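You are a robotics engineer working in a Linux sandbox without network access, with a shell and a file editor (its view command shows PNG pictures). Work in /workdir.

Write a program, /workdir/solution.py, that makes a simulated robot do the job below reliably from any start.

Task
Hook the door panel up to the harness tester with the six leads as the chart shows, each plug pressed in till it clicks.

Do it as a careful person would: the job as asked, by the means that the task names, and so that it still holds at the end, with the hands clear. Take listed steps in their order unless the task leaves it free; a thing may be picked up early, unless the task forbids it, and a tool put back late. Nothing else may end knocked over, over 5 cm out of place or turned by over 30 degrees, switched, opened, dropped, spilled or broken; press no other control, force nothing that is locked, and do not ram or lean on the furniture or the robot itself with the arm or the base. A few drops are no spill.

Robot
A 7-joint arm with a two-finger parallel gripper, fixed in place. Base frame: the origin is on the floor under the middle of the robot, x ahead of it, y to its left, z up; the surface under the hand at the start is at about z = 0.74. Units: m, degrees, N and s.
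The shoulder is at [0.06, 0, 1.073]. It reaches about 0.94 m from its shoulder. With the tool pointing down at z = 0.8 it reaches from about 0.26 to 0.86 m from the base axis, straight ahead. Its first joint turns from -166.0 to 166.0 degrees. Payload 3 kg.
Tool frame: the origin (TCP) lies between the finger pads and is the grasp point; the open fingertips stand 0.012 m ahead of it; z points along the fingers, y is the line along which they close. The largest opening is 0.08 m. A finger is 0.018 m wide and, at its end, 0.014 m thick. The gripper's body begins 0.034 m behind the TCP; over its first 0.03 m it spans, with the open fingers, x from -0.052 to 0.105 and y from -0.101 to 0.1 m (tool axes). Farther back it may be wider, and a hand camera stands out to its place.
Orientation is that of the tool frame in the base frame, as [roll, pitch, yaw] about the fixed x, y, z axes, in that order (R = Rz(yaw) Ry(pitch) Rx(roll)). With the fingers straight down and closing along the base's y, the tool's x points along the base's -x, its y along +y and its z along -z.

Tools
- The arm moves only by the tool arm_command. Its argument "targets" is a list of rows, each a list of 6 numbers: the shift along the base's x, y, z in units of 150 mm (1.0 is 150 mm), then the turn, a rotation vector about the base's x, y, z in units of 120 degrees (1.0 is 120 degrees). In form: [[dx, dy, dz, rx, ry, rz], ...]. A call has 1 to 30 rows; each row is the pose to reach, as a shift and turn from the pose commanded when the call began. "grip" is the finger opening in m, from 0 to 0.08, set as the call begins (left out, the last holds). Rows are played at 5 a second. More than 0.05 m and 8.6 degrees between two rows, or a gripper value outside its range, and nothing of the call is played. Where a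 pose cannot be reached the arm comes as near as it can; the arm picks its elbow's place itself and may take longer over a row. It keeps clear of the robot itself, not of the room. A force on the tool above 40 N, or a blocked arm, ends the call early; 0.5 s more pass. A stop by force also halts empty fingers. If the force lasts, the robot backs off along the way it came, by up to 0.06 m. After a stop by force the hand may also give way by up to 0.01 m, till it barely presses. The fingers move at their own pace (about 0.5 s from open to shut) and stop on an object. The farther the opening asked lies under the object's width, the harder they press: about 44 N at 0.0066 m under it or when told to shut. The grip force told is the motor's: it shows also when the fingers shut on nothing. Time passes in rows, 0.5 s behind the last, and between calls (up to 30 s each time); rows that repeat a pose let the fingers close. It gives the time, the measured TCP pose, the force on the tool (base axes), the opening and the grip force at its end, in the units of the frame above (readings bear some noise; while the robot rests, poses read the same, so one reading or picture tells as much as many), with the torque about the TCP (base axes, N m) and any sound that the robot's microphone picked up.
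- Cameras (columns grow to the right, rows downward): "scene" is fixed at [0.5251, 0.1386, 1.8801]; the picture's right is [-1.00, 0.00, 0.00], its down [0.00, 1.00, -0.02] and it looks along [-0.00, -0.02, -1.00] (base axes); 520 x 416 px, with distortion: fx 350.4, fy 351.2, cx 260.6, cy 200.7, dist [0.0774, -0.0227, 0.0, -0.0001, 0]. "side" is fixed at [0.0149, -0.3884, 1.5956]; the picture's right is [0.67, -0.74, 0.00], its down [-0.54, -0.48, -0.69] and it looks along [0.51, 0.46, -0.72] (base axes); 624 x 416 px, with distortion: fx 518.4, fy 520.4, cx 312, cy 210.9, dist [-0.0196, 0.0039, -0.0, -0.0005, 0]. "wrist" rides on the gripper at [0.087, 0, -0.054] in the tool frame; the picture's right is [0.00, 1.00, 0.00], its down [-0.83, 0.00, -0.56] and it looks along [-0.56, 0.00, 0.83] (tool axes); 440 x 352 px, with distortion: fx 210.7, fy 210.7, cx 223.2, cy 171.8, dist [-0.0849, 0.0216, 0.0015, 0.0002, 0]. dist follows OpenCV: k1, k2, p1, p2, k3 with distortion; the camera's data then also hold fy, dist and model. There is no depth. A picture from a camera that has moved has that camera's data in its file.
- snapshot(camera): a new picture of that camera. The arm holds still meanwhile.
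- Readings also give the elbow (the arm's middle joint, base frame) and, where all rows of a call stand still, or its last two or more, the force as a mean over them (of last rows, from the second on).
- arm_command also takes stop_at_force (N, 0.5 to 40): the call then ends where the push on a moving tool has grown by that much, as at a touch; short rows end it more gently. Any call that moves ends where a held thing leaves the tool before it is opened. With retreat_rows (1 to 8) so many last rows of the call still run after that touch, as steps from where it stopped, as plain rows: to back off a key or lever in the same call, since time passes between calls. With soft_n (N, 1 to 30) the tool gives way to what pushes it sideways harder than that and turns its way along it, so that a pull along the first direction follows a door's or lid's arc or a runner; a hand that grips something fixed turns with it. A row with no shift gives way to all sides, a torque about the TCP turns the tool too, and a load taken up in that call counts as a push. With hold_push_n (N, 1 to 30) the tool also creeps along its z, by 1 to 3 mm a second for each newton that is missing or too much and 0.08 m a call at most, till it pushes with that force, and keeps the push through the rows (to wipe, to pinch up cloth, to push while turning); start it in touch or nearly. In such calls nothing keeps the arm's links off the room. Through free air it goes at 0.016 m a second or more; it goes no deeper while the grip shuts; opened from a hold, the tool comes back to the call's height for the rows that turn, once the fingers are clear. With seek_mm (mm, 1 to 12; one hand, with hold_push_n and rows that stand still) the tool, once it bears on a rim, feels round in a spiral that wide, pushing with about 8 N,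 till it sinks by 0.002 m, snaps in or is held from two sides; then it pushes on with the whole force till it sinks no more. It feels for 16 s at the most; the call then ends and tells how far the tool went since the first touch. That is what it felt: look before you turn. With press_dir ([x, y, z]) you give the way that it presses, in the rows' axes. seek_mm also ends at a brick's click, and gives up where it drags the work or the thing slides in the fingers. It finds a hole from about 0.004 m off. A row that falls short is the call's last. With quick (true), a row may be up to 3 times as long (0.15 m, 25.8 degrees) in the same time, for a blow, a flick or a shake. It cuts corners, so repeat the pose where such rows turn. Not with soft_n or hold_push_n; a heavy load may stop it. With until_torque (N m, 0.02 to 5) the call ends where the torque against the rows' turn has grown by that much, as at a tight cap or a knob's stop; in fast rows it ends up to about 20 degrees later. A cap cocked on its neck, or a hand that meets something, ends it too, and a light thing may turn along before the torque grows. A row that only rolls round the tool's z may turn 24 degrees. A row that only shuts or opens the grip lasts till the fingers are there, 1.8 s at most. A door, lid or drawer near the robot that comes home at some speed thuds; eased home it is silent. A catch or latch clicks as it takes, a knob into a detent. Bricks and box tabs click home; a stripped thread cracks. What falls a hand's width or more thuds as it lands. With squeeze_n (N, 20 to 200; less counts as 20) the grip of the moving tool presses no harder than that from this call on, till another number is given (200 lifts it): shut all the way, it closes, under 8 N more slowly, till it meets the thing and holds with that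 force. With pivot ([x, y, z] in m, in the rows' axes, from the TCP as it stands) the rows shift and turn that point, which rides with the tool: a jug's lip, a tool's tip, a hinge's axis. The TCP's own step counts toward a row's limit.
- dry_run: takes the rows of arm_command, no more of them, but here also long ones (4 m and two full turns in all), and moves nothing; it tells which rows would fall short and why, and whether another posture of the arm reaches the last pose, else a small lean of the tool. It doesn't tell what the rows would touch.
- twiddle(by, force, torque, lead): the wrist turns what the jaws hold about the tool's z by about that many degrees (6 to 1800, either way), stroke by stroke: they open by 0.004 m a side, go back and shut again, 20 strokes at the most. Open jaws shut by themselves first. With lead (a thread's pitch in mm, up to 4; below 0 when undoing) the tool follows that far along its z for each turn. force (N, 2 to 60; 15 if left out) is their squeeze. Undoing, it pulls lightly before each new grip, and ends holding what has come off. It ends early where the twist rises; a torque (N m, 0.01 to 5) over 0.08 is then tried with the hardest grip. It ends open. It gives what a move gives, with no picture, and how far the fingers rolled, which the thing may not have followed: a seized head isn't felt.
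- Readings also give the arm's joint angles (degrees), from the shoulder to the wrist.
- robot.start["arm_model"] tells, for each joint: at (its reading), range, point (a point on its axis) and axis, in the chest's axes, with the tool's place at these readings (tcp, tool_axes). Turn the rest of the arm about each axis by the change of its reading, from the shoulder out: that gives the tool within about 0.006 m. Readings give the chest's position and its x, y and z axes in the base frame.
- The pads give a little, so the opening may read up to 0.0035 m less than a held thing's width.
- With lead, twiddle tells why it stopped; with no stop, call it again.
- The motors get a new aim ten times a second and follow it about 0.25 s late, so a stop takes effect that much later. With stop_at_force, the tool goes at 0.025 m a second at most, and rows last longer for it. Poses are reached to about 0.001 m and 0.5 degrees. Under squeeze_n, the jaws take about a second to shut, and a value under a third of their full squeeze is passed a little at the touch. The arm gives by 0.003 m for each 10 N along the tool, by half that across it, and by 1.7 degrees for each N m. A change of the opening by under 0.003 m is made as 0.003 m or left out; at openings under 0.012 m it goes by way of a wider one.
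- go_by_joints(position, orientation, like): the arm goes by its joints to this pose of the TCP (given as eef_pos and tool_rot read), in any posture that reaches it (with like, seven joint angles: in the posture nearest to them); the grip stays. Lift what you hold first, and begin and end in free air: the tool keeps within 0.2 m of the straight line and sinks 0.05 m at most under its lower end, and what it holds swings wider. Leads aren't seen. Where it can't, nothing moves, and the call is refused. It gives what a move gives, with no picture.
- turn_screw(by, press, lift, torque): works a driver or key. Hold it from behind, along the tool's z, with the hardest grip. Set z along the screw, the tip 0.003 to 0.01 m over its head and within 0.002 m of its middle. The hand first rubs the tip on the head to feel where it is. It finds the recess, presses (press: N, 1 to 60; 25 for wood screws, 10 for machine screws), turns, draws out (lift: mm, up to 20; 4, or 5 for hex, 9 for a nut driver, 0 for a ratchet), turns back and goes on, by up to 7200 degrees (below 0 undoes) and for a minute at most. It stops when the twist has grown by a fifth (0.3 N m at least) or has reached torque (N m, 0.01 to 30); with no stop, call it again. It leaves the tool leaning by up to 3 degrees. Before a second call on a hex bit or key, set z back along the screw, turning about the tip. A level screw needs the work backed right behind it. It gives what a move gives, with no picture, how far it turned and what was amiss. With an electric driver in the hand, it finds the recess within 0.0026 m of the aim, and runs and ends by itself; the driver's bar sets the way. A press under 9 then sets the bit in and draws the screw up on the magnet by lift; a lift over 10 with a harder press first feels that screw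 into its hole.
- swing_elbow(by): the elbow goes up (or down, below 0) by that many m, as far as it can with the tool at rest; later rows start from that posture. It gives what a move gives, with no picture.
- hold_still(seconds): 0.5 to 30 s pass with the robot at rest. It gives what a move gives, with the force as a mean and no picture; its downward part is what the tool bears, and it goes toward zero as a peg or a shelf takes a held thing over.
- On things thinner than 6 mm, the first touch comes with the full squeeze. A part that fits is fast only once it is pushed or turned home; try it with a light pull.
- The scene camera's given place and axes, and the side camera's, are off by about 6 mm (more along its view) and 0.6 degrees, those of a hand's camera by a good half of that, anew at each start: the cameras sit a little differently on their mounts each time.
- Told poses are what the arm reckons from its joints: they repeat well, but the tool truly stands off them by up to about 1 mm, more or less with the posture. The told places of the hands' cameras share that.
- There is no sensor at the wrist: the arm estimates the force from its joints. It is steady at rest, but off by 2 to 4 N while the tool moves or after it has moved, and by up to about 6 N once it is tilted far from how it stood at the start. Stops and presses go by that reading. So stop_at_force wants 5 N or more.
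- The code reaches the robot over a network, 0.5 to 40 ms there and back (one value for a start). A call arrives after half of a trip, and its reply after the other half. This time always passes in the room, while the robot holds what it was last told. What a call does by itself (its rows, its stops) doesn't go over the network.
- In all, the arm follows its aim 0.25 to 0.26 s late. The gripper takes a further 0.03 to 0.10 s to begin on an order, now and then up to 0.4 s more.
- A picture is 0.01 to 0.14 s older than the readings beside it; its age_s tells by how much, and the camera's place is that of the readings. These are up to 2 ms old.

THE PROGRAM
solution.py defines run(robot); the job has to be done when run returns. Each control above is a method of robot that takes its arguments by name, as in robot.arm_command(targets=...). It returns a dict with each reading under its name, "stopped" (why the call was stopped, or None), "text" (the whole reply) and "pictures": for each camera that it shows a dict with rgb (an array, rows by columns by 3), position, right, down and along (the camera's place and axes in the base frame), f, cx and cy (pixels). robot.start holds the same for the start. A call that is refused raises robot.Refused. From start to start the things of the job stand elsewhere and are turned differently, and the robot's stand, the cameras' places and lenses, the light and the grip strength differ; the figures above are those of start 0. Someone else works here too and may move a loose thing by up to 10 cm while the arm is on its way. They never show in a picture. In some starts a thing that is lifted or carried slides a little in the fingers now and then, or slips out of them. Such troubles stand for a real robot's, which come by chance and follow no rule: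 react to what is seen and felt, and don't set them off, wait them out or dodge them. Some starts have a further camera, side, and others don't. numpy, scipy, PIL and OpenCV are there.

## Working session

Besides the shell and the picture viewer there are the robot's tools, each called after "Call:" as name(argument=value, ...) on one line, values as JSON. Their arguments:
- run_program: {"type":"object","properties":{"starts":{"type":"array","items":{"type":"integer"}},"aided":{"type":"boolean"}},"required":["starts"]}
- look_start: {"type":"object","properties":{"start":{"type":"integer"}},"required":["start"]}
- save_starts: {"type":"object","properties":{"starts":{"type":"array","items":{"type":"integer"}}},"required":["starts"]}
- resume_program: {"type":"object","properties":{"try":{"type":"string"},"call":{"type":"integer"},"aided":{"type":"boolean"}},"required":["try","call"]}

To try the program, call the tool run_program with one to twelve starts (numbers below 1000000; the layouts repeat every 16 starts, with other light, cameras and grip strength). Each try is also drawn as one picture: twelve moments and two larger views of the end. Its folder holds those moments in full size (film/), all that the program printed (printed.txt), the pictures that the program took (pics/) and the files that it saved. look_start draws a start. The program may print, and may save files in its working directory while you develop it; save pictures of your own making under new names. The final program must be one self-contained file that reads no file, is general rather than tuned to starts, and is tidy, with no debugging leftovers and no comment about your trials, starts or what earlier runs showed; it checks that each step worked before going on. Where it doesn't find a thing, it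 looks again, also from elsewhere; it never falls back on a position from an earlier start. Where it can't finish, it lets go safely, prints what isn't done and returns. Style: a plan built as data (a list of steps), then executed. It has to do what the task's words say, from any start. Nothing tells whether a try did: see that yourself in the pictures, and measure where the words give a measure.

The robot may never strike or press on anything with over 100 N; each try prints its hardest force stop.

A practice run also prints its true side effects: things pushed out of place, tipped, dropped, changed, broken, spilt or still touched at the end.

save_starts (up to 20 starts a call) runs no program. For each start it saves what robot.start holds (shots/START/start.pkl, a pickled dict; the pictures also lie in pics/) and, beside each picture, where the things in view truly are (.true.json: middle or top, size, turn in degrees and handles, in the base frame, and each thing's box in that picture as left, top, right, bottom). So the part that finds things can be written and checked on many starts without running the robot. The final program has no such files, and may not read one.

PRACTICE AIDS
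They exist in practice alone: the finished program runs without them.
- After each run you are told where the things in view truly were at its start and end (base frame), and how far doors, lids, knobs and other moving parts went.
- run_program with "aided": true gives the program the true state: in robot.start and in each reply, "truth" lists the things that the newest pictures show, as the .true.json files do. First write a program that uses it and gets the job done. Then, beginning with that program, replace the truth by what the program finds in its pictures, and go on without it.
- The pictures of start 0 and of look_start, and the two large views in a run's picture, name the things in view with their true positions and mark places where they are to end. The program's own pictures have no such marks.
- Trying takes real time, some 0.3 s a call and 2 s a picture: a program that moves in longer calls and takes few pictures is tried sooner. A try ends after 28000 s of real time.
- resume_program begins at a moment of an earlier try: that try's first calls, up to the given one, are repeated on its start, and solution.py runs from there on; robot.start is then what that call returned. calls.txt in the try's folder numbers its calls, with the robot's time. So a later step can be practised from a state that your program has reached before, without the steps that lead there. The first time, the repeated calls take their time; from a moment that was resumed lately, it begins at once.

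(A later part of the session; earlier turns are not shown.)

```bash
cd /workdir && sed -n 420,560p src/g_job.py && cat src/h_plan.py src/z_dev.py
```

```text
        if goal is None:
            goal = hand(place + Z * 0.06, heading(place))
        if sockets:
            self.carry(goal, CRUISE_Z)
        else:
            self.lay_tail(place + self.bench.outward(place) * 0.14, goal)
        self.last_seen[self.lead], self.tried = place, []
        self.arm.touch(shifted(goal, Z * -0.035))

    def let_go(self):
        """Open the fingers and draw the hand up and away."""
        self.arm.play([self.arm.pose], grip=min(max(self.arm.opening, THICK) + 0.012, 0.08))
        self.hold, pose = None, self.arm.pose
        if pose[2, 3] < CRUISE_Z:
            clear = backed(pose, 0.04)
            self.arm.play(self.arm.line(pose, clear, 0.012)
                          + self.arm.line(clear, self.arm.at_height(clear, max(clear[2, 3], CRUISE_Z)), 0.03))

    def recover(self):
        """Get the hand empty and clear after a step that failed."""
        self.arm.ease()
        if self.hold and self.arm.opening > 0.0008:
            try:
                self.put_down()
            except Trouble as trouble:
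                print(f"while putting the lead down: {trouble}")
        if self.hold and self.tried:
            self.last_seen[self.lead], self.tried = np.r_[self.arm.position[:2], TABLE_Z], []
        self.let_go()

    # ------------------------------------------------------------ plugging in

    def insertion(self, hold, box, index, toward):
        """The tool pose with the plug's tip at the socket's mouth, or None where there is no room."""
        options = []
        for facing in box.away + np.array((0, 180) if hold.wide else (90, -90)):
            pose = hand(box.sockets[index], facing, -hold.angle) @ frame(-hold.tip)
            if abs(hold.angle) < UPRIGHT + 18 and self.bench.room(shifted(pose, -Z * 0.006), hold.width) > 0:
                tail = turn(Z, facing)[:, 0] * np.sign(hold.angle)
                swing = abs(self.arm.parts(pose)[1] - self.arm.parts(self.arm.pose)[1])
                options.append((swing / 200 - 0.3 * tail @ unit(toward - pose[:3, 3]), pose))
        return cheapest(options, self.arm.strain)

    def aim(self, box, index, toward):
        """From above the socket: the tool pose at its mouth, by a fresh look at the plug and the socket."""
        for _ in range(3):
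            picture = self.measure()
            pose = self.insertion(self.hold, box, index, toward)
            if pose is None:
                raise Trouble("the plug has turned in the fingers")
            if np.linalg.norm((pose - self.arm.pose)[:2, 3]) < 0.015:
                return shifted(pose, socket_offset(picture, box, index))
            self.carry(shifted(pose, Z * 0.045), self.arm.position[2] + 0.04)
        raise Trouble("the socket or the plug does not stay put")

    def sweep(self, pose):
        """Brush cables off a socket with the plug's nose, by a circle just above it."""
        ring = [shifted(pose, turn(Z, angle) @ (0.009, 0, 0.002)) for angle in range(0, 451, 30)]
        self.arm.touch(shifted(ring[0], Z * 0.015), ring[0])
        self.arm.touch(*ring[1:], shifted(pose, Z * 0.002))

    def rock(self, pivot):
        """Press on while tipping the plug to and fro, until it clicks."""
        for degrees in (0, 3, 3, -3, -3, -3, -3, 3, 3):
            if self.arm.clicked:
                return
            pose = self.arm.pose
            self.arm.play([pose @ frame(pivot) @ frame(rotation=turn(Y, degrees * share)) @ frame(-pivot)
                           for share in np.linspace(0.2, 1, 5)], hold_push_n=PUSH, press_dir=[0, 0, -1])

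    def press_home(self, box, index, toward):
        """From above the socket: aim, feel for the hole and press until the plug clicks."""
        self.arm.play([self.arm.pose] * 2, grip=0.0, squeeze_n=FIRM_GRIP)
        for again in range(3):
            pose = self.aim(box, index, toward)
            self.move(shifted(pose, Z * 0.035), shifted(pose, Z * 0.02), step=0.015)
            self.arm.clicked = False
            if again:
                self.sweep(pose)
            self.arm.touch(shifted(pose, Z * 0.002))
            self.arm.play([self.arm.pose] * 5, hold_push_n=PUSH, seek_mm=4, press_dir=[0, 0, -1])
            if pose[2, 3] - self.arm.position[2] > 0.003:
                self.rock(apply(self.hold.pose, Z * (TIP - 0.005)))
            if self.arm.clicked:
                return
            self.arm.ease()
            self.move(shifted(self.arm.pose, Z * 0.015), shifted(pose, Z * 0.045), step=0.01)
        raise Trouble("the plug did not click")

    def plug_in(self, colour, box, index):
        """Take a loose plug of this lead, stand it up and press it into the socket."""
        self.lead, toward = colour, self.bench.anchor(colour)
        if self.arm.twisted:
            self.park()
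        plugs = self.locate()
        grasp = None if self.tried and self.attempt % 3 == 2 else self.best_grasp(plugs, box, index)
        if grasp is None:
            self.pinch(plugs[0])
            raise Trouble("the plug has to be laid elsewhere first")
        self.pick(grasp, plugs)
        for _ in range(3):
            if abs(self.hold.angle) > UPRIGHT + 10:
                self.stand_up()
        if toward is None:
            toward = self.bench.tail_place(box, index, [colour])[1]
        pose = self.insertion(self.hold, box, index, toward)
        if pose is None:
            raise Trouble("held like this, the plug cannot go into its socket")
        if self.bench.sockets_of(colour):
            self.carry(shifted(pose, Z * 0.045), CRUISE_Z - 0.02)
        else:
            self.last_seen[colour] = toward
            self.lay_tail(toward + unit(toward - box.sockets[index]) * (0.02, 0.02, 0), shifted(pose, Z * 0.045))
        self.press_home(box, index, toward)
        self.bench.seated[box, index] = colour
        self.bench.litter.pop(colour, None)
        self.let_go()

    def inspect(self):
        """Look over the sockets; one whose plug is not there counts as empty again."""
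        middle = (self.bench.tester.place[:3] + self.bench.panel.place[:3]) / 2
        for side in (-1, 1):
            self.look_at(middle + self.bench.top[:3, 0] * 0.08 * side, 0.27)
            for (box, index), colour in list(self.bench.seated.items()):
                if SOCKET_X[index] * side > 0 and is_empty(self.views, colour, box.sockets[index]):
                    print(f"the {colour} plug is out of {box.name} socket {index + 1}")
                    self.last_seen[colour] = box.sockets[index]
                    del self.bench.seated[box, index]


# ---------------------------------------------------------------- the plan

Step = collections.namedtuple("Step", "name action arguments tries")


def plugging_steps(job):
    """A step for each empty socket. Inner and short leads go first, and each lead's outer socket,
    so that a loose end never has to lie across plugs that are in."""
    leads = []
    for colour, tester_socket, panel_socket in job.wiring:
        ends = sorted([(job.bench.panel, panel_socket), (job.bench.tester, tester_socket)],
                      key=lambda end: -abs(end[1] - 2.5))
        leads.append((abs(ends[0][1] - 2.5), abs(tester_socket - panel_socket), colour, ends))
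    return [Step(f"{colour} lead into {box.name} socket {index + 1}", job.plug_in, (colour, box, index), 8)
            for _, _, colour, ends in sorted(leads, key=lambda lead: lead[:2])
            for box, index in ends if (box, index) not in job.bench.seated]


def execute(job, plan):
    """Do the steps in turn; one that fails is begun afresh with an empty hand."""
    for step in plan:
        job.tried = []
        for job.attempt in range(step.tries):
            try:
                step.action(*step.arguments)
                break
            except (Trouble, job.robot.Refused) as trouble:
                print(f"{step.name}: {trouble}")
                job.recover()


def run(robot):
    job = Job(robot)
    execute(job, [Step("survey the bench", job.survey, (), 3)])
    if job.bench:
        execute(job, [Step("look for the leads", job.scan_table, (), 2)])
        for _ in range(3):
            if plugging_steps(job):
                execute(job, plugging_steps(job) + [Step("check the sockets", job.inspect, (), 2)])
    execute(job, [Step("park the hand", job.park, (), 2)])
    undone = [step.name for step in plugging_steps(job)] if job.bench else ["all of the job"]
    print("Not done: " + "; ".join(undone) if undone else "All twelve plugs have clicked home.")


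# ======== dev tail ========
import pickle, time, traceback
LOG = []
class Spy:
    def __init__(s, robot): s._r = robot; s.start = robot.start; s.n = 0; s.truth = None; s.job = None; s.clock = 0; s.Refused = robot.Refused
    def __getattr__(s, name):
        f = getattr(s._r, name)
        def call(**kw):
            r = f(**kw); s.n += 1; s.clock = r.get('clock', s.clock)
            if r.get('truth'): s.truth = r['truth']
            stack = [x.name for x in traceback.extract_stack()[:-1] if x.name not in ('call', 'wrapped', 'go', 'play', 'move', 'snap', 'view', 'run', '_run', 'execute', '<module>', '_run_code', '_run_module_as_main', 'plug_in')][-3:]
            if name in ('arm_command', 'swing_elbow', 'go_by_joints'):
                F = np.linalg.norm(r['contact_force'])
                LOG.append(dict(kind='move', n=s.n, name=name, kw={k: v for k, v in kw.items() if k != 'targets'}, rows=len(kw.get('targets', [])), stack=stack, r={k: v for k, v in r.items() if k not in ('pictures', 'truth', 'text')}))
                if r['stopped'] or r.get('heard') or F > 9 or name == 'go_by_joints':
                    note('   call', s.n, '/'.join(stack), 'F', np.round(r['contact_force']).astype(int).tolist(), (r['stopped'] or '')[:70], r.get('heard', ''), np.round(np.array(r.get('the tool went since the first touch', [])) * 1000, 1).tolist())
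            if name == 'snapshot':
                a = s.job.arm
                p = dict(r['pictures'][kw['camera']]); p['rgb'] = np.asarray(p['rgb'], np.uint8)
                LOG.append(dict(kind='pic', n=s.n, cam=kw['camera'], pic=p, truth=r.get('truth'), pose=a.pose, opening=a.state['opening'], stack=stack))
            return r
        return call
def note(*a):
    with open('notes.txt', 'a') as f: f.write(' '.join(str(x) for x in a) + '\n')
def print(*a): note('!!', *a)
def wrap_method(name, after, before=None):
    f = getattr(Job, name)
    def wrapped(self, *a, **k):
        if before: before(self, *a, **k)
        try: r = f(self, *a, **k)
        except (Trouble, self.robot.Refused): raise
        except Exception as e:
            note('!!!! BUG', traceback.format_exc()[-900:]); raise Trouble('bug')
        if after: after(self, r, *a, **k)
        return r
    setattr(Job, name, wrapped)
def true_hold(job, colour):
    for t in job.robot.truth or []:
        if t['name'] == colour + ' plug':
            c = apply(inverse(job.arm.pose), t['centre'])
            if np.linalg.norm(c) < 0.035: return c, t.get('tilt')
_fit_hold = fit_hold
FITS = []
def fit_hold(*a):
    r = _fit_hold(*a); FITS.append((r[0], r[1], a[4])); return r
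def after_measure(job, pic, *a, **k):
    h = job.hold; c = apply(h.pose, Z * 0.005); ax = job.arm.pose[:3, :3] @ h.pose[:3, 2]; m, f, g = FITS[-1]
    LOG.append(dict(kind='hold', n=job.robot.n, hold=(h.middle, h.angle, h.wide), guess=(g.middle, g.angle, g.wide), colour=job.lead))
    t = true_hold(job, job.lead)
    note('  hold@%d' % job.robot.n, '%s %.0f w%d' % (np.round(f.middle * 1000, 1).tolist(), f.angle, f.wide), 'guess %s %.0f' % (np.round(g.middle[[0, 2]] * 1000).tolist(), g.angle), 'match %.2f' % m, 'used' if h is f else 'KEPT',
         '| err %s tilt %.0f true %s' % (np.round((c - t[0]) * 1000, 1).tolist(), angle_between(ax, -Z), t[1]) if t else '')
wrap_method('measure', after_measure)
def after_grasp(job, r, plugs, *a, **k):
    LOG.append(dict(kind='plugs', n=job.robot.n, plugs=plugs, chosen=r and r[3], pose=r and r[0]))
    if r is None: return note('  no grasp', [np.round((inverse(job.bench.top) @ p)[:3, 3], 3).tolist() for p in plugs])
    pose, hold, opening, plug = r; P = inverse(job.bench.top) @ plug
    c = apply(plug, Z * 0.005); err = [c - t['centre'] for t in job.robot.truth or [] if t['name'].endswith('plug') and np.linalg.norm(c - t['centre']) < 0.02]
    note('  grasp@%d' % job.robot.n, 'plug', np.round(P[:3, 3], 3).tolist(), 'r %.2f' % np.linalg.norm(plug[:2, 3]), 'head %.0f pitch %.0f xup %.2f' % (heading(P[:3, 2]), 90 - angle_between(plug[:3, 2], Z), abs(plug[2, 0])), '| ang %d w%d' % (hold.angle, hold.wide), 'lean %.0f open %.0f' % (angle_between(pose[:3, 2], -Z), opening * 1000), 'of', len(plugs), 'err', np.round(np.array(err[:1]) * 1000, 1).tolist())
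wrap_method('best_grasp', after_grasp)
def dump_state(job, tag):
    b = job.bench
    LOG.append(dict(kind='state', n=job.robot.n, tag=tag, seated={(k[0].name, k[1]): v for k, v in b.seated.items()}, last_seen=dict(job.last_seen), litter={k: np.float16(v) for k, v in b.litter.items()}, places=[x.place.copy() for x in b.boxes]))
def before_plug(job, colour, box, index):
    dump_state(job, (colour, box.name, index))
    note('==', colour, box.name, index + 1, 'call', job.robot.n, 't %.0f' % job.robot.clock, 'q', np.round(job.arm.state['joint angles']).astype(int).tolist())
wrap_method('plug_in', None, before_plug)
wrap_method('recover', None)
wrap_method('inspect', None)
wrap_method('put_down', lambda job, r: note('  put down at', np.round(apply(inverse(job.bench.top), job.last_seen[job.lead])[:2], 2).tolist(), 'call', job.robot.n))
wrap_method('pinch', lambda job, r, *a: note('  pinched', np.round(job.hold.middle, 3).tolist(), 'opening', job.arm.opening, 'call', job.robot.n))
BENCH0 = []
wrap_method('survey', lambda job, r: BENCH0.extend([job.bench.tester.place.copy(), job.bench.panel.place.copy(), job.bench.chart]))
wrap_method('scan_table', lambda job, r: note({k: np.round(apply(inverse(job.bench.top), v)[:2], 2).tolist() for k, v in job.last_seen.items()}))
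def finish(job):
    b = job.bench
    pickle.dump(dict(log=LOG, corr=job.arm.correction, balance=job.balance, wiring=job.wiring, bench=BENCH0, faces=b and [x.face for x in b.boxes]), open('log.pkl', 'wb'))
def restore(job, rundir, call):
    D = pickle.load(open('/workdir/runs/%s/log.pkl' % rundir, 'rb'))
    job.arm.correction, job.balance, job.wiring = D['corr'], D['balance'], D['wiring']
    BENCH0.extend(D['bench'])
    b = job.bench = Bench(Box('tester', *D['bench'][0]), Box('panel', *D['bench'][1]), D['bench'][2])
    e = [e for e in D['log'] if e['kind'] == 'state' and e['n'] <= call][-1]
    for box, face, place in zip(b.boxes, D['faces'], e['places']): box.face, box.place = face, place
    b.seated = {(getattr(b, k[0]), k[1]): v for k, v in e['seated'].items()}
    job.last_seen = dict(e['last_seen']); b.litter = {k: np.float32(v) for k, v in e['litter'].items()}
    job.robot.n = call
_run, _init = run, Job.__init__
def init(self, robot): _init(self, robot); robot.job = self
Job.__init__ = init
def dev_run(robot, body):
    spy = Spy(robot); t0 = time.process_time()
    try: body(spy)
    except Exception: note('!!!!', traceback.format_exc()[-1200:])
    job = spy.job
    try:
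        for cam in robot.start['pictures']: job.arm.snap(cam)
    finally:
        note('END seated', len(job.bench.seated) if job.bench else 0, 't %.0f' % spy.clock, 'cpu %.0f' % (time.process_time() - t0))
        finish(job)
```

```bash
cd /workdir && cat src/e_z_hold.py src/f_bench.py
```

```text
# ---------------------------------------------------------------- the plug in the fingers

CHAMFER = 0.0016                    # of the body's edges


class Hold:
    """How a plug sits between the fingers: its middle, its angle toward the camera, the side held."""

    def __init__(self, middle, angle, wide):
        self.middle, self.angle, self.wide = np.array(middle, float), angle, wide

    @property
    def pose(self):
        return frame(self.middle, turn(Y, self.angle) @ turn(Z, 0 if self.wide else 90))

    @property
    def tip(self):
        return apply(self.pose, Z * TIP)

    @property
    def width(self):
        return WIDE if self.wide else THICK


def steps(image):
    """How much an image rises downward and rightward, as a share of its level there."""
    image = cv2.GaussianBlur(np.maximum(image, 0), (0, 0), 0.7)
    level = cv2.dilate(image, np.ones((7, 7))) + 6
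    return [cv2.Sobel(image, -1, dx, 1 - dx, ksize=3) / level / 4 for dx in (0, 1)]


def fit_hold(picture, tool, colour, balance, guess):
    """The hold whose edges best match the picture, as (match, Hold); a good match is over 0.25."""
    rgb = picture.rgb * np.float32(balance)
    tone = np.float32(CHROMA[colour]) - 1 / 3 if colour in CHROMA else np.full(3, 1 / 3, np.float32)
    (down, right), (lighter, _) = steps(rgb @ (tone / np.abs(tone).sum())), steps(rgb.mean(2))
    front, side, nose = (THICK / 2, WIDE / 2, 0.0035) if guess.wide else (WIDE / 2, THICK / 2, 0.005)
    body = np.array([(x * (front - CHAMFER * cut), z * (LONG / 2 - CHAMFER * (1 - cut)))
                     for x in (1, -1) for z in (1, -1) for cut in (0, 1)])
    middle, flanks = (-0.0008, 0.0008), (0.0018 - side, side - 0.0018)

    def matches(values):
        spin = Rotation.from_rotvec(np.outer(values[:, 3], Y), degrees=True).as_matrix()

        def pixels(section, ys):
            points = np.array([(x, y, z) for y in ys for x, z in section])
            spots = picture.project(apply(tool, points @ spin.transpose(0, 2, 1) + values[:, None, :3]))
            return spots.reshape(len(values), len(ys), len(section), 2).astype(np.float32)

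        def edge(section, ys, choose):
            spots = pixels(section, ys)
            return np.take_along_axis(spots, choose(spots[..., 1:], 2)[:, :, None], 2)[:, :, 0]

        def read(image, spots):
            return cv2.remap(image, spots[..., 0], spots[..., 1], cv2.INTER_CUBIC).mean(1)

        def unless_hidden(match, upper, lower):
            return 0.15 + (match - 0.15) * np.clip((lower - upper)[:, 0, 1] / 3, 0, 1)

        tip = edge([(nose, TIP), (-nose, TIP)], (-0.002, 0, 0.002), np.argmin)
        brow = edge([*body[:2], (nose, LONG / 2)], middle, np.argmin)
        collar = edge([*body[2:4], (SLEEVE[0], -LONG / 2)], middle, np.argmax)
        cuff = edge([SLEEVE[1:]], middle, np.argmax)
        sides = pixels([(front - 0.001, z) for z in np.linspace(-0.01, 0.01, 5)], (-side, side))
        return np.array([unless_hidden(-read(lighter, tip), tip[:, 1:], brow[:, :1]), read(down, brow),
                         read(down, edge(body, flanks, np.argmin)), -read(down, edge(body, flanks, np.argmax)),
                         -read(down, collar), unless_hidden(read(down, cuff), collar, cuff),
                         read(right, sides[:, 0]), -read(right, sides[:, 1])])

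    expected = np.r_[guess.middle, guess.angle]

    def merit(values):
        surprise = (((values - expected) / (0.003, 0.0005, 0.003, 8)) ** 2).sum(1)
        return matches(values).sum(0) - 0.12 * np.log1p(surprise / 3)

    fits = np.array([climb(merit, expected, (0.0025, 0.0004, 0.0025, 7), 8, 1200, 40)]
                    + [climb(merit, (0, 0, 0.012, angle), (0.005, 0.0004, 0.005, 15), 9, 1200, 30)
                       for angle in (-60, -20, 15, 50, 85)])
    best = fits[merit(fits).argmax()]
    return matches(best[None]).mean(), Hold(best[:3], best[3], guess.wide)


# ---------------------------------------------------------------- room for the hand

def skin(low, high, step):
    """Points on the surface of a block."""
    axes = [np.linspace(a, b, int(abs(b - a) / step) + 2) for a, b in zip(low, high)]
    points = np.array(list(itertools.product(*axes)))
    return points[(np.isclose(points, low) | np.isclose(points, high)).any(1)]


HAND_BODY = np.vstack([skin((-0.023, -0.101, -0.046), (0.023, 0.101, -0.034), 0.012),     # palm
                       skin((-0.033, -0.103, -0.100), (0.033, 0.103, -0.046), 0.018),
                       skin((-0.054, -0.025, -0.100), (-0.033, 0.025, -0.044), 0.012),    # its back
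                       skin((0.060, -0.030, -0.100), (0.106, 0.030, -0.056), 0.012),      # camera
                       skin((-0.05, -0.05, -0.28), (0.05, 0.05, -0.10), 0.03)])           # wrist
FINGER = np.vstack([skin((-0.009, 0, -0.009), (0.009, 0.014, 0.012), 0.007),
                    skin((-0.0105, 0.002, -0.034), (0.0105, 0.025, -0.016), 0.012)])
CABLE = 0.345                       # from plug to plug
TAIL_REACH = 0.245                  # how far from its socket a lead's other plug can lie
TABLE = (-0.55, -0.2), (0.55, 0.4)  # the part of the table that is worked on, about the panel's sockets


def finger_points(opening):
    return np.vstack([FINGER + Y * opening / 2, (FINGER + Y * opening / 2) * (1, -1, 1)])


class Bench:
    """What stands on the table, and which sockets hold a plug."""

    def __init__(self, tester, panel, chart):
        self.tester, self.panel, self.chart = tester, panel, chart
        self.seated = {}                                        # (box, socket) -> colour
        yaw = panel.place[3] + wrap(tester.place[3] - panel.place[3]) / 2
        self.top = frame((*panel.place[:2], TABLE_Z), turn(Z, yaw))
        self.spots = plane_points(self.top, *(np.arange(low, high, 0.004) for low, high in zip(*TABLE)))
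        self.litter = {}                                        # colour -> the spots its lead covers

    @property
    def boxes(self):
        return self.tester, self.panel

    @staticmethod
    def bounds(box):
        near, far = DEPTH[box.name]
        return np.array((-BOX_END, near, -HEIGHT[box.name])), np.array((BOX_END, far, 0))

    def sockets_of(self, colour):
        return [(box, index) for (box, index), other in self.seated.items() if other == colour]

    def anchor(self, colour):
        """Where the lead leaves its plugged end, if it has one."""
        return next((box.sockets[index] + Z * 0.035 for box, index in self.sockets_of(colour)), None)

    def outward(self, point):
        """The direction from the boxes to the end of the table that this point is nearer to."""
        return self.top[:3, 0] * np.copysign(1, apply(inverse(self.top), point)[0])

    def floor(self, point):
        """The height of what lies under a point."""
        for box in self.boxes:
            (low, high), local = self.bounds(box), apply(inverse(box.pose), point)
            if np.all((low < local)[:2] & (local < high)[:2]):
                return box.place[2]
        return TABLE_Z

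    def solids(self):
        """Everything rigid, and whatever may stand beyond the table's ends, as (frame, low corner, high corner)."""
        width, height = CHART_SIZE
        foot = frame(self.chart[:3, 3], turn(Z, heading(self.chart[:3, 0])))
        solids = [(box.pose, *self.bounds(box)) for box in self.boxes]
        solids += [(self.panel.pose, (-0.17, -0.103, 0), (0.16, -0.058, 0.021)),
                   (self.chart, (-width / 2 - 0.005, 0, -0.03), (width / 2 + 0.005, height + 0.005, 0.008)),
                   (foot, (-width / 2 - 0.005, 0, 0), (width / 2 + 0.005, 0.18, 0.006)),
                   (self.top, (TABLE[1][0], -1, -1), (1, 1, 1)), (self.top, (-1, -1, -1), (TABLE[0][0], 1, 1))]
        return solids + [(box.pose, (SOCKET_X[i] - 0.009, -0.008, 0), (SOCKET_X[i] + 0.009, 0.008, 0.034))
                         for box, i in self.seated]

    def clearance(self, points):
        """How far the points stay from the things on the table."""
        gaps = []
        for pose, low, high in self.solids():
            local = apply(inverse(pose), points)
            gaps.append(np.maximum(low - local, local - high).max(-1).min())
        return min(gaps)

    def room(self, pose, opening):
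        """How far the hand stays from those things and, but for its fingers, from a lying plug."""
        body, fingers = apply(pose, HAND_BODY), apply(pose, finger_points(opening))
        return min(self.clearance(np.vstack([body, fingers])), body[:, 2].min() - TABLE_Z - 0.012)

    def is_free(self, pose, margin):
        """Whether the open hand is clear of all things and does not reach down between the plugged leads."""
        x, y, z = apply(inverse(self.top) @ pose, finger_points(0.08)).T
        among_cables = self.seated and np.any((np.abs(x) < BOX_END + 0.02) & (np.abs(y - 0.05) < 0.15) & (z < 0.2))
        return not among_cables and self.room(pose, 0.08) > margin

    def note_litter(self, views):
        """Update where the leads lie on the table."""
        spots = self.spots + Z * 0.005
        seen = np.min([view.picture.sample(view.open, spots) for view in views], 0) > 0.9
        for colour in views[0].colour:
            covered = np.min([view.picture.sample(cv2.dilate(view.own(colour), np.ones((3, 3))), spots)
                              for view in views], 0)
            self.litter[colour] = np.where(seen, covered, self.litter.get(colour, 0))

    def clear_place(self, places, ignored):
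        """The best of some (cost, place on the table) by how near other leads lie, as (cost, place)."""
        litter = sum(spots for colour, spots in self.litter.items() if colour not in ignored) + 0 * self.spots[..., 0]
        return min(((cost + 0.02 * np.sum(litter * np.exp(-np.sum((self.spots - place) ** 2, -1) / 0.035 ** 2))
                     + 20 * max(np.linalg.norm(place[:2]) - 0.74, 0.42 - np.linalg.norm(place[:2]), 0)
                     + 20 * max(0.08 - self.clearance(place[None] + Z * 0.003), 0), place)
                    for cost, place in places), key=lambda option: option[0])

    def tail_place(self, box, index, ignored, shunned=None):
        """Where the loose end of a lead that is in this socket can rest, as (cost, place)."""
        socket, places = np.r_[box.sockets[index][:2], TABLE_Z], []
        for angle, short in itertools.product(range(-36, 37, 4), (0, 0.025, 0.05)):
            place = socket + turn(Z, angle) @ self.outward(socket) * (TAIL_REACH - short)
            y = apply(inverse(self.top), place)[1]
            if y > -0.09 and (shunned is None or np.linalg.norm(place - shunned) > 0.04):
                places.append((abs(angle) / 90 + max(y - 0.08, 0) * 10 + short * 5, place))
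        return self.clear_place(places, ignored)

    def lead_place(self, near, ignored, shunned):
        """Where the held plug of a free lead can be laid, as (cost, place)."""
        places = [apply(self.top, (x, y, 0)) for x in (-0.34, -0.28, 0.28, 0.34) for y in np.arange(-0.04, 0.17, 0.03)]
        return self.clear_place([(2 * np.linalg.norm(place - near), place) for place in places
                                 if np.linalg.norm(place - shunned) > 0.04], ignored)

    def mask(self, view):
        """Tell a view where fixed things, or things off the table, may show in a lead's colour."""
        rows, columns = view.open.shape
        pixels = np.stack(np.meshgrid(np.arange(1.5, columns, 4), np.arange(1.5, rows, 4)), -1)
        local = apply(inverse(self.top), view.picture.on_level(pixels, TABLE_Z))[:, :2]
        on_table = np.all((local > TABLE[0]) & (local < TABLE[1]), 1).reshape(pixels.shape[:2])
        for telling in view.telling.values():
            telling *= cv2.resize(on_table.astype(np.float32), (columns, rows))
        width, height = CHART_SIZE
        view.blank(apply(self.chart, block((-width / 2 - 0.005, -0.003, -0.02), (width / 2 + 0.005, height + 0.01, 0))),
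                   view.telling.values())
        view.blank(apply(self.tester.pose, block((-0.17, 0.048, 0), (0.02, 0.086, 0))), [view.telling["blue"]])
        view.blank(apply(self.panel.pose, block((0.06, -0.10, 0), (0.105, -0.06, 0.018))),
                   [view.telling["orange"], view.telling["yellow"]])
        for box in self.boxes:
            low, high = self.bounds(box)
            view.blank(apply(box.pose, block(low - 0.002, high + 0.002)), [view.telling["white"]])
```

```bash
cd /workdir && cat src/e_plugs.py src/c_boxes.py
```

```text
# ---------------------------------------------------------------- finding plugs

# A plug's frame: amid its body, z toward the nose, y across the wide side.
THICK, WIDE, LONG = 0.015, 0.018, 0.028
TIP = 0.0245                        # from the body's middle to the end of the nose
NOSE = 0.011
SLEEVE = (0.0038, 0.0022, -0.022)   # its radius at the body and at its end, and where it ends
CHROMA = {"red": (0.75, 0.135, 0.115), "orange": (0.635, 0.285, 0.08), "yellow": (0.52, 0.42, 0.06),
          "green": (0.16, 0.59, 0.25), "blue": (0.11, 0.27, 0.62)}
DULL = np.array([0.37, 0.33, 0.30], np.float32)
FACES = np.array([[0, 1, 3, 2], [4, 6, 7, 5], [0, 4, 5, 1], [2, 3, 7, 6], [0, 2, 6, 4], [1, 5, 7, 3]])
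EDGES = np.array([(a, b) for a, b in itertools.combinations(range(8), 2) if a ^ b in (1, 2, 4)])
ROUND_FACE = np.array([[sum(((a, b) == pair) - ((b, a) == pair) for pair in zip(face, face[1:] + face))
                        for a, b in EDGES.tolist()] for face in FACES.tolist()], float)


def block(low, high):
    """The eight corners of an upright block."""
    return np.array(list(itertools.product(*zip(low, high))), float)


def taper(z0, half0, z1, half1):
    corners = block((-1, -1, z0), (1, 1, z1))
    corners[0::2, :2] *= half0
    corners[1::2, :2] *= half1
    return corners


PLUG_PARTS = np.array([taper(-0.0135, (0.0073, 0.0088), 0.0135, (0.0073, 0.0088)),     # body
                       taper(0.0135, (0.0035, 0.005), TIP, (0.0035, 0.005)),           # nose
                       taper(-0.022, 0.0024, -0.0135, 0.0034),                         # sleeve
                       taper(-0.032, 0.0018, -0.023, 0.0018)])                         # cable


class View:
    """A hand-camera picture sorted into the leads' colours and black."""

    def __init__(self, picture, balance):
        self.picture = picture
        rgb = cv2.GaussianBlur(picture.rgb, (0, 0), 0.6) * balance
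        light = rgb.sum(2, keepdims=True)
        tint = (rgb + 30 * DULL) / (light + 30) - DULL
        tones = np.array(list(CHROMA.values()), np.float32) - DULL
        lengths = np.linalg.norm(tones, axis=1)
        along = tint @ (tones / lengths[:, None]).T
        amount = np.clip((along / lengths - 0.5) * 4 + 0.5, 0, 1) * (along == along.max(2, keepdims=True))
        self.colour = dict(zip(CHROMA, np.moveaxis(amount, 2, 0)))
        brown = (np.abs(tint - (0.03, 0.0, -0.03)).max(2) < 0.025) & (light[..., 0] > 90)
        table = np.median(light[brown]) if brown.mean() > 0.05 else np.median(light) * 0.6
        neutral = np.clip((0.055 - np.abs(tint + DULL - 1 / 3).max(2)) / 0.02, 0, 1)
        self.colour["white"] = np.clip((rgb[..., 2] / table - 0.38) / 0.14, 0, 1) * neutral
        self.dark = np.clip((0.52 - light[..., 0] / table) / 0.2, 0, 1) * (1 - amount.max(2))
        self.bare = (np.abs(tint - (0.03, 0.0, -0.03)).max(2) < 0.04) & (self.dark < 0.2)
        self.open = np.ones(light.shape[:2], np.float32)
        self.telling = {name: self.open.copy() for name in self.colour}

    def blank(self, corners, masks):
        """Clear the masks where a convex thing with these corners shows."""
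        share = np.linspace(0, 1, 9)[:, None, None]
        points = (corners[EDGES[:, 0]] * share + corners[EDGES[:, 1]] * (1 - share)).reshape(-1, 3)
        points = points[apply(inverse(self.picture.pose), points)[:, 2] > 0.01]
        if len(points) > 2:
            outline = cv2.convexHull(np.rint(self.picture.project(points)).astype(np.int32))
            for mask in masks:
                cv2.fillConvexPoly(mask, outline, 0.0)

    def own(self, colour):
        return self.colour[colour] * self.telling[colour] * self.open

    def clutter(self):
        return np.max([self.own(colour) for colour in self.colour], 0)

    def evidence(self, colour):
        """For each part of a plug, what every pixel says for it, summed along the rows."""
        own, dark, telling = self.own(colour), self.dark, self.telling[colour]
        other = np.clip(1 - own - dark, 0, 1)
        black = dark - other - 0.2 * own
        votes = [own - other * telling - 0.2 * dark, black, black, own - 0.3 * other * telling]
        return [np.cumsum(np.pad(v * self.open, 1), 1, dtype=np.float32) for v in votes]

    def filled(self, colour, points, size):
        """How far a patch of this size round each point has the colour, from 0 to 1."""
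        distance = np.linalg.norm(points - self.picture.pose[:3, 3], axis=-1).mean()
        width = int(size * self.picture.focal[0] / distance) // 2 * 2 + 1
        return self.picture.sample(cv2.blur(self.own(colour), (width, width)), points)


class PlugFit:
    """Scores plug poses by how well their outlines enclose the right pixels."""

    def __init__(self, views, colour):
        self.views = [(view.picture, view.evidence(colour)) for view in views]

    def scores(self, positions, rotations):
        """About 1 for a plug that is there, by pose and view."""
        corners = np.einsum("nij,pcj->npci", rotations, PLUG_PARTS) + positions[:, None, None]
        share = ((np.arange(5) + 0.5) / 5)[:, None].astype(np.float32)
        scores = []
        for picture, sums in self.views:
            pixels = picture.project(corners).astype(np.float32)
            a = pixels[:, :, FACES[:, 2]] - pixels[:, :, FACES[:, 0]]
            b = pixels[:, :, FACES[:, 3]] - pixels[:, :, FACES[:, 1]]
            outline = (a[..., 0] * b[..., 1] > a[..., 1] * b[..., 0]) @ ROUND_FACE
            first, span = pixels[:, :, EDGES[:, 0]], pixels[:, :, EDGES[:, 1]] - pixels[:, :, EDGES[:, 0]]
            spots = (first[..., None, :] + span[..., None, :] * share).reshape(len(pixels), 4, -1, 2)
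            read = np.stack([cv2.remap(sums[part], spots[:, part, :, 0] + 0.5, spots[:, part, :, 1] + 1,
                                       cv2.INTER_LINEAR, borderMode=cv2.BORDER_REPLICATE)
                             for part in range(4)], 1).reshape(len(pixels), 4, 12, -1).mean(-1)
            depth = apply(inverse(picture.pose), positions.mean(0))[2]
            scores.append((read * outline * span[..., 1]).sum((1, 2))
                          / (0.027 * picture.focal[0] / depth) ** 2)
        return np.array(scores).T

    def climb(self, poses_of, start, spread, cost=None, rounds=10, count=120):
        """The best (score, pose) near start, where poses_of maps values to poses."""
        def merit(values):
            poses = poses_of(values)
            return self.scores(*poses).mean(1) - (cost(*poses) if cost else 0)

        best = climb(merit, start, spread, rounds, count, count // 8)[None]
        return merit(best)[0], frame(*(part[0] for part in poses_of(best)))

    def lying(self, centre, floor):
        """The best (score, pose) of a plug that lies flat near this centre."""
        fits = []
        for roll, half in ((0, THICK / 2), (90, WIDE / 2)):
            def poses_of(v):
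                spin = Rotation.from_rotvec(np.outer(v[:, 2], Z), degrees=True).as_matrix()
                return (np.c_[v[:, :2], np.full(len(v), floor + half)],
                        spin @ turn(Y, 90) @ turn(Z, roll))
            trials = np.array([(*centre[:2], yaw) for yaw in range(0, 360, 10)])
            yaw = trials[self.scores(*poses_of(trials)).mean(1).argmax(), 2]
            fits += [self.climb(poses_of, (*centre[:2], yaw + flip), (0.002, 0.002, 8), rounds=7, count=64)
                     for flip in (0, 180)]
        return max(fits, key=lambda fit: fit[0])

    def free(self, centre):
        """The best (score, pose) of a plug near this centre, however it is turned."""
        trials = Rotation.random(600, random_state=0).as_matrix()
        order = np.argsort(-self.scores(np.tile(centre, (600, 1)), trials).mean(1))
        seeds = []
        for rotation in trials[order]:
            if len(seeds) < 3 and all(rotation[:, 2] @ seed[:, 2] < 0.6 for seed in seeds):
                seeds.append(rotation)

        def under_table(positions, rotations):
            lowest = (rotations[:, 2] @ PLUG_PARTS[:2].reshape(-1, 3).T).min(1) + positions[:, 2]
            return 40 * np.maximum(TABLE_Z - 0.001 - lowest, 0)

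        fits = [self.climb(lambda v: (v[:, :3], seed @ Rotation.from_rotvec(v[:, 3:], degrees=True).as_matrix()),
                           (*centre, 0, 0, 0), (0.002,) * 3 + (12, 12, 25), under_table)
                for seed in seeds + [seeds[0] @ turn(Y, 180)]]
        return max(fits, key=lambda fit: fit[0])

    def best(self, centre):
        """A flat pose where it explains the pictures nearly as well as any, else the free one."""
        free = self.free(centre)
        if free[1][2, 3] < TABLE_Z + 0.018:
            flat = self.lying(free[1][:3, 3], TABLE_Z)
            if flat[0] > free[0] - 0.05:
                return flat
        return free

    def score(self, pose):
        return self.scores(pose[None, :3, 3], pose[None, :3, :3]).mean()

    def near(self, pose):
        """The best (score, pose) by a small level shift and turn."""
        def poses_of(v):
            spin = Rotation.from_rotvec(np.outer(v[:, 2], Z), degrees=True).as_matrix()
            return pose[:3, 3] + np.c_[v[:, :2], np.zeros(len(v))], spin @ pose[:3, :3]

        return self.climb(poses_of, (0, 0, 0), (0.002, 0.002, 4), rounds=7, count=80)


def find_plugs(views, colour, around, reach):
    """The plugs of this colour that all the views show near a point, as (score, pose)."""
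    offsets = np.arange(-reach, reach, 0.003)
    layers = np.array([plane_points(frame((*around[:2], TABLE_Z + z)), offsets, offsets)
                       for z in np.r_[np.arange(0.008, 0.05, 0.005), np.arange(0.055, 0.14, 0.008)]])
    filled = np.array([np.min([view.filled(colour, layer, 0.013) for view in views], 0)
                       for layer in layers])
    points, fit, plugs = layers[filled > 0.6], PlugFit(views, colour), []
    merit = filled[filled > 0.6] - 3 * (points[:, 2] - TABLE_Z)
    while len(points) and len(plugs) < 4:
        seed = points[merit.argmax()]
        plugs.append(fit.best(points[np.linalg.norm(points - seed, axis=1) < 0.012].mean(0)))
        apart = [np.linalg.norm(np.cross(points - centre, unit(centre - view.picture.pose[:3, 3])), axis=1)
                 for view in views for centre in (seed, plugs[-1][1][:3, 3])]
        keep = np.min(apart, 0) > 0.017
        points, merit = points[keep], merit[keep]
    return sorted((plug for plug in plugs if plug[0] > 0.45), key=lambda plug: -plug[0])


def is_empty(views, colour, socket):
    """Whether all views show a socket's hole, or none shows the plug's colour above it."""
    def read(view, mask, size, point):
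        return view.picture.sample(cv2.blur(mask, (size, size)), point[None, None]).item()

    hole = min(read(view, view.dark, 3, socket) for view in views)
    plug = max(read(view, view.colour[colour], 7, socket + Z * LONG / 2) for view in views)
    return hole > 0.45 or (plug < 0.15 and colour != "white")


def cable_runs(views, colour, around, reach):
    """Places where the views show a single cable of this colour, as low as they allow, as (point, heading)."""
    offsets, points = np.arange(-reach, reach, 0.002), np.zeros((0, 3))
    masks = [cv2.dilate(view.own(colour), np.ones((3, 3))) for view in views]
    for z in np.arange(0.002, 0.16, 0.004):
        layer = plane_points(frame((*around[:2], TABLE_Z + z)), offsets, offsets)
        found = layer[np.min([view.picture.sample(mask, layer) for view, mask in zip(views, masks)], 0) > 0.5]
        for pixel in np.rint(views[0].picture.project(found)).astype(int).tolist():
            cv2.circle(masks[0], pixel, 2, 0.0, -1)
        points = np.vstack([points, found])
    runs = []
    for index in np.unique(np.floor(points / 0.012), axis=0, return_index=True)[1]:
        near = points[np.linalg.norm((points - points[index]) * (1, 1, 0.5), axis=1) < 0.012]
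        if len(near) > 12:
            (across, along), axes = np.linalg.eigh(np.cov(near[:, :2].T))
            if across < 0.003 ** 2 and along > 3 * across:
                runs.append((near.mean(0), heading(axes[:, 1])))
    return runs


def find_boxes(picture):
    """Both boxes roughly, from one picture that shows all twelve sockets."""
    for score, tester, light in socket_rows(picture, "tester")[:2]:
        for other, panel, dim in socket_rows(picture, "panel")[:3]:
            x, y, _ = apply(inverse(tester.pose), panel.place[:3])
            if min(score, other) > 0.6 and light > dim and abs(x) < 0.1 and -0.2 < y < -0.05:
                return tester, panel
    return None


def ring_sightings(picture, box):
    """The pixels of the box's sockets that this picture shows clearly, by socket."""
    step, found = 0.0005, {}
    offsets = np.arange(-54, 55) * step
    for index, socket in enumerate(box.sockets):
        place = frame(socket, box.pose[:3, :3])
        patch = picture.sample(picture.grey, plane_points(place, offsets, offsets), np.nan)
        sight = socket - picture.pose[:3, 3]
        if np.isnan(patch[18:-18, 18:-18]).any() or angle_between(sight, -Z) > 55:
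            continue
        pattern = ring_pattern(step, 0.7 * np.linalg.norm(sight) / picture.focal[0], 0.017)
        match = cv2.matchTemplate(np.nan_to_num(patch), pattern, cv2.TM_CCOEFF_NORMED)
        _, best, _, (column, row) = cv2.minMaxLoc(match[1:-1, 1:-1])
        if best > 0.65:
            peak = [centre + 1 - (len(match) - 1) / 2 + (c - a) / (2 * (2 * b - a - c) + 1e-9)
                    for centre, (a, b, c) in ((column, match[row + 1, column:column + 3]),
                                              (row, match[row:row + 3, column + 1]))]
            found[index] = picture.project(apply(place, np.r_[peak, 0] * step))
    return found


def socket_offset(picture, box, index):
    """How far a socket lies from where it is thought to be, by the rings in one picture."""
    rings = ring_sightings(picture, box)
    if not rings:
        return np.zeros(3)
    offsets = picture.on_level(list(rings.values()), box.place[2]) - box.sockets[list(rings)]
    weights = (np.linalg.norm(offsets, axis=1) < 0.003) / (1 + np.abs(np.array(list(rings)) - index)) ** 2
    return weights @ offsets / (weights.sum() + 0.02)


def adjust(pictures, boxes):
    """Fit the boxes and the hand camera's mounting to all pictures; returns the mounting."""
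    spread = np.array([0.004] * 3 + [0.008] * 3)
    values = np.r_[np.zeros(6), boxes[0].place, boxes[1].place]
    for _ in range(3):
        seen = [(picture, which, ring_sightings(picture, box))
                for picture in pictures for which, box in enumerate(boxes)]
        seen = [entry for entry in seen if entry[2]]

        def misfit(v):
            sockets = [Box("", *v[6:10]).sockets, Box("", *v[10:]).sockets]
            errors = [picture.project(sockets[which][list(rings)], picture.told @ nudge(v[:6]))
                      - list(rings.values()) for picture, which, rings in seen]
            return np.r_[np.concatenate(errors).ravel() / 0.5, v[:6] / spread]

        if sum(len(rings) for _, _, rings in seen) < 30:
            raise Trouble("too few sockets showed in the pictures")
        fit = least_squares(misfit, values, loss="soft_l1", x_scale="jac")
        values = fit.x
        boxes[0].place, boxes[1].place = values[6:10], values[10:]
        for picture in pictures:
            picture.pose = picture.told @ nudge(values[:6])
    if np.median(np.abs(fit.fun)) > 2.0:
        raise Trouble("the pictures disagree on where the sockets are")
    return nudge(values[:6])


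def top_print(picture, box, yaw=0.0, margin=0):
    """The print on a box's top, at 2 mm a pixel and evened out for light; NaN where it is not in view."""
    near, far = DEPTH[box.name]
    xs, ys = (low + 0.002 * np.arange(-margin, round((high - low) / 0.002) + margin)
              for low, high in ((0.006 - BOX_END, BOX_END - 0.004), (max(near, -0.05) + 0.006, far - 0.004)))
    grey = picture.sample(picture.grey, plane_points(box.pose @ frame(rotation=turn(Z, yaw)), xs, ys), np.nan)
    seen = np.isfinite(grey).astype(np.float32)
    light = np.log(np.nan_to_num(grey) + 10) * seen
    fine, coarse = (cv2.GaussianBlur(light, (0, 0), blur) / (cv2.GaussianBlur(seen, (0, 0), blur) + 1e-6)
                    for blur in (0.8, 4))
    return np.where(seen, np.clip(fine - coarse, -0.3, 0.3), np.float32(np.nan))


def follow(picture, box):
    """Find a box again by its print if the picture shows that it has been shifted."""
    def best_match(yaw, margin):
        match = cv2.matchTemplate(np.nan_to_num(top_print(picture, box, yaw, margin)), box.face, cv2.TM_CCORR_NORMED)
        _, score, _, place = cv2.minMaxLoc(match)
        return score, yaw, (np.array(place) - margin) * 0.002

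    if np.isnan(top_print(picture, box)).mean() > 0.5 or angle_between(box.place[:3] - picture.pose[:3, 3], -Z) > 55:
        return
    stayed = best_match(0, 0)[0]
    if stayed < 0.55:
        score, yaw, shift = max((best_match(yaw, 60) for yaw in range(-30, 31)), key=lambda match: match[0])
        if score > max(0.45, stayed + 0.12):
            box.place[3] += yaw
            box.place[:2] += box.pose[:2, :2] @ shift
            print(f"the {box.name} has been shifted by {np.linalg.norm(shift):.3f} m")
```

View /workdir/start0/pics/000_side.png

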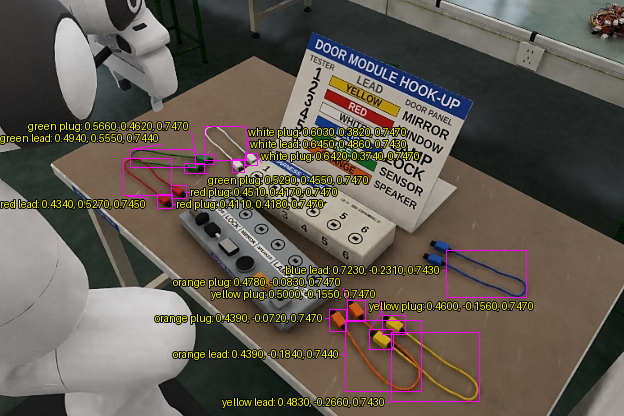

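```bash
cd /workdir && ls runs | tail -20 && cat runs/017_start16/notes.txt | cut -c1-170 | tail -45; cat mv.py show.py zoom.py | head -90
```

```text
015_start0
015_start1
015_start10
015_start12
015_start7
015_start9
016_start10
016_start12
017_start16
017_start17
017_start18
017_start19
017_start20
017_start21
017_start22
017_start23
017_start24
017_start25
017_start26
017_start27
  hold@277 [-6.7, -0.0, 15.0] 19 w1 guess [-7.0, 18.0] 16 match 0.29 used 
   call 282 dev_run/press_home F [1, -1, 1] stopped in row 5: it sank and bears again, or is held from two sides;   [1.6, 0.3, -7.7]
   call 283 dev_run/press_home/rock F [-8, 0, 27]   []
   call 284 dev_run/press_home/rock F [-3, -1, 23]  snap []
== green tester 5 call 286 t 574 q [-16, -3, 16, 132, 3, 71, -175]
  grasp@294 plug [0.279, 0.055, 0.009] r 0.54 head 16 pitch 0 xup 0.00 | ang 80 w0 lean 10 open 24 of 1 err []
   call 299 pick/come_round/touch F [0, 0, 3] stopped in row 1: the force on the tool changed by as much as was aske  []
   call 301 pick/come_round/touch F [1, 0, 0] stopped in row 1: the force on the tool changed by as much as was aske  []
!! green lead into tester socket 5: something was in the way
== green tester 5 call 303 t 604 q [-30, -7, 14, 139, -10, 43, -113]
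  grasp@307 plug [0.278, 0.055, 0.007] r 0.54 head 12 pitch 0 xup 1.00 | ang 70 w1 lean 20 open 27 of 1 err []
  hold@314 [4.2, -0.3, 9.9] 56 w1 guess [3.0, 11.0] 70 match 0.34 used 
  hold@320 [-4.4, 0.0, 12.4] 16 w1 guess [-3.0, 15.0] 12 match 0.37 used 
  hold@323 [-4.4, -0.2, 12.8] 16 w1 guess [-4.0, 12.0] 16 match 0.32 used 
   call 326 dev_run/press_home F [-1, -1, 6] stopped in row 5: it sank and bears again, or is held from two sides;  snap [-0.7, -0.3, -5.6]
== yellow tester 1 call 328 t 648 q [-9, -8, 15, 145, 4, 27, 3]
  grasp@332 plug [0.31, -0.006, 0.007] r 0.49 head -176 pitch 0 xup 1.00 | ang 60 w1 lean 30 open 27 of 2 err []
  hold@339 [0.4, 0.2, 12.3] 57 w1 guess [1.0, 12.0] 60 match 0.34 KEPT 
  hold@344 [-8.3, 0.6, 14.8] 20 w1 guess [-6.0, 17.0] 12 match 0.36 used 
  hold@350 [-8.1, 0.1, 16.4] 26 w1 guess [-8.0, 15.0] 20 match 0.36 used 
   call 353 dev_run/press_home F [3, -2, 0] stopped in row 5: it sank and bears again, or is held from two sides;  snap [0.0, -0.1, -5.8]
== yellow panel 3 call 355 t 702 q [14, -1, 16, 138, -36, 21, 61]
  grasp@359 plug [-0.351, 0.028, 0.007] r 0.72 head -145 pitch 0 xup 1.00 | ang 60 w1 lean 30 open 27 of 1 err []
  hold@366 [-0.4, -0.0, 11.7] 57 w1 guess [1.0, 12.0] 60 match 0.36 KEPT 
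  hold@371 [-8.1, -0.2, 14.3] 16 w1 guess [-6.0, 17.0] 12 match 0.36 used 
  hold@374 [-7.5, 0.1, 13.7] 17 w1 guess [-8.0, 14.0] 16 match 0.33 used 
   call 377 dev_run/press_home F [2, 0, 0] stopped in row 5: it sank and bears again, or is held from two sides;  snap [1.4, -0.1, -8.7]
== orange tester 6 call 379 t 746 q [-33, 6, 52, 123, 4, 71, -156]
   call 381 dev_run/park/untwist F [0, -2, 0]   []
  grasp@385 plug [0.242, 0.04, 0.007] r 0.52 head -118 pitch 0 xup 1.00 | ang 90 w1 lean 12 open 29 of 2 err []
  hold@392 [1.2, -0.6, 17.6] 86 w1 guess [5.0, 13.0] 90 match 0.33 used 
  hold@397 [-8.8, 0.3, 21.3] 28 w1 guess [-4.0, 24.0] 12 match 0.39 used 
  hold@402 [-14.2, 0.1, 21.3] 10 w1 guess [-13.0, 23.0] 12 match 0.37 used 
  hold@407 [-14.6, -0.4, 22.4] 10 w1 guess [-14.0, 21.0] 10 match 0.39 used 
   call 410 dev_run/press_home F [2, 0, 2] stopped in row 5: it sank and bears again, or is held from two sides;   [-2.1, -0.6, -9.0]
   call 411 dev_run/press_home/rock F [-4, 0, 28]  snap []
== orange panel 4 call 413 t 819 q [16, -9, -17, 148, -4, 26, -1]
  grasp@417 plug [0.361, 0.055, 0.009] r 0.56 head -29 pitch 0 xup 0.00 | ang 60 w0 lean 30 open 24 of 1 err []
  hold@424 [2.7, -0.5, 11.6] 57 w0 guess [1.0, 11.0] 60 match 0.33 KEPT 
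  hold@429 [-5.9, 0.5, 12.9] 18 w0 guess [-5.0, 16.0] 12 match 0.37 used 
  hold@433 [-1.6, -0.6, 11.7] 21 w0 guess [-6.0, 13.0] 18 match 0.34 used 
   call 436 dev_run/press_home F [2, -2, 2] stopped in row 5: it sank and bears again, or is held from two sides;  snap [-0.3, -2.7, -10.9]
   call 448 dev_run/park/untwist F [1, -1, -1]   []
!! All twelve plugs have clicked home.
END seated 12 t 884 cpu 36
# mv.py rundir from to : the moves
from dev import *
D=pickle.load(open('runs/'+sys.argv[1]+'/log.pkl','rb')); b=Bench(Box('tester',*D['bench'][0]),Box('panel',*D['bench'][1]),D['bench'][2])
for e in D['log']:
    if e['kind']=='move' and int(sys.argv[2])<=e['n']<=int(sys.argv[3]):
        r=e['r']; pose=frame(r['eef_pos'],Rotation.from_euler('xyz',r['tool_rot'],degrees=True).as_matrix()); az,f,l=Arm.parts(pose)
        print(e['n'],'/'.join(x for x in e['stack'] if x!='dev_run'),'n%d'%e['rows'],np.round(apply(inverse(b.top),r['eef_pos']),3).tolist(),'r%.2f f-az %.0f lean %.0f'%(np.hypot(*r['eef_pos'][:2]),f-az,np.linalg.norm(l)),'o%.1f'%(r['opening']*1000),'F',np.round(r['contact_force']).astype(int).tolist(),'q',np.round(r['joint angles']).astype(int).tolist(),(r['stopped'] or '')[:75],r.get('heard',''))
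# usage: show.py rundir from_call to_call [cols scale]   -> v/show.png
from dev import *
d=glob.glob('runs/'+sys.argv[1])[0]; a,b=int(sys.argv[2]),int(sys.argv[3])
cols=int(sys.argv[4]) if len(sys.argv)>4 else 4; sc=float(sys.argv[5]) if len(sys.argv)>5 else 1.0
only=sys.argv[6] if len(sys.argv)>6 else None
D=pickle.load(open(d+'/log.pkl','rb')); L=D['log']; ims=[]
for i,e in enumerate(L):
    if e['kind']!='pic' or not a<=e['n']<=b: continue
    if only and not any(o in ' '.join(e['stack']+[e['cam']]) for o in only.split(',')): continue
    p=Picture(e['pic'],D['corr'] if e['cam']=='wrist' else np.eye(4))
    im=cv2.resize(p.rgb[...,::-1].astype(np.uint8),None,fx=sc,fy=sc,interpolation=cv2.INTER_CUBIC)
    for f in L[i+1:i+6]:
        if f['kind']=='hold' and f['n']==e['n']: draw(im,p,e['pose']@Hold(*f['hold']).pose,sc)
        if f['kind']=='plugs' and f['n']-e['n']<=2:
            for T in f['plugs']: draw(im,p,T,sc)
    cv2.putText(im,'%d %s'%(e['n'],' '.join(s for s in e['stack'] if s not in('snap','view','run'))[-40:]),(3,12),0,0.45,(0,255,255),1); ims.append(im)
mont(ims,'v/show.png',cols,1); print(len(ims))
# zoom.py rundir box index from to : crops round a socket in all wrist pictures
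from dev import *
D=pickle.load(open('runs/'+sys.argv[1]+'/log.pkl','rb')); b=Box('',*D['bench'][sys.argv[2]=='P']); s=b.sockets[int(sys.argv[3])-1]; ims=[]
for e in D['log']:
    if e['kind']=='pic' and e['cam']=='wrist' and int(sys.argv[4])<=e['n']<=int(sys.argv[5]):
        p=Picture(e['pic'],D['corr']); u,v=p.project(s+Z*0.01); dist=np.linalg.norm(s-p.pose[:3,3])
        if 20<u<420 and 20<v<320 and dist<0.32:
            im=crop(p,frame(s+Z*0.0135,turn(Z,b.place[3]+90)@turn(X,180)),int(0.035*210/dist),1); im=cv2.resize(cv2.copyMakeBorder(p.rgb[...,::-1].astype(np.uint8),200,200,200,200,0)[int(v)+200-int(8/dist):int(v)+200+int(8/dist),int(u)+200-int(8/dist):int(u)+200+int(8/dist)],(200,200),interpolation=cv2.INTER_CUBIC)
            cv2.putText(im,str(e['n']),(3,12),0,0.45,(0,255,255),1); ims.append(im)
mont(ims[:21],'v/show.png',7,1); print(len(ims))
```

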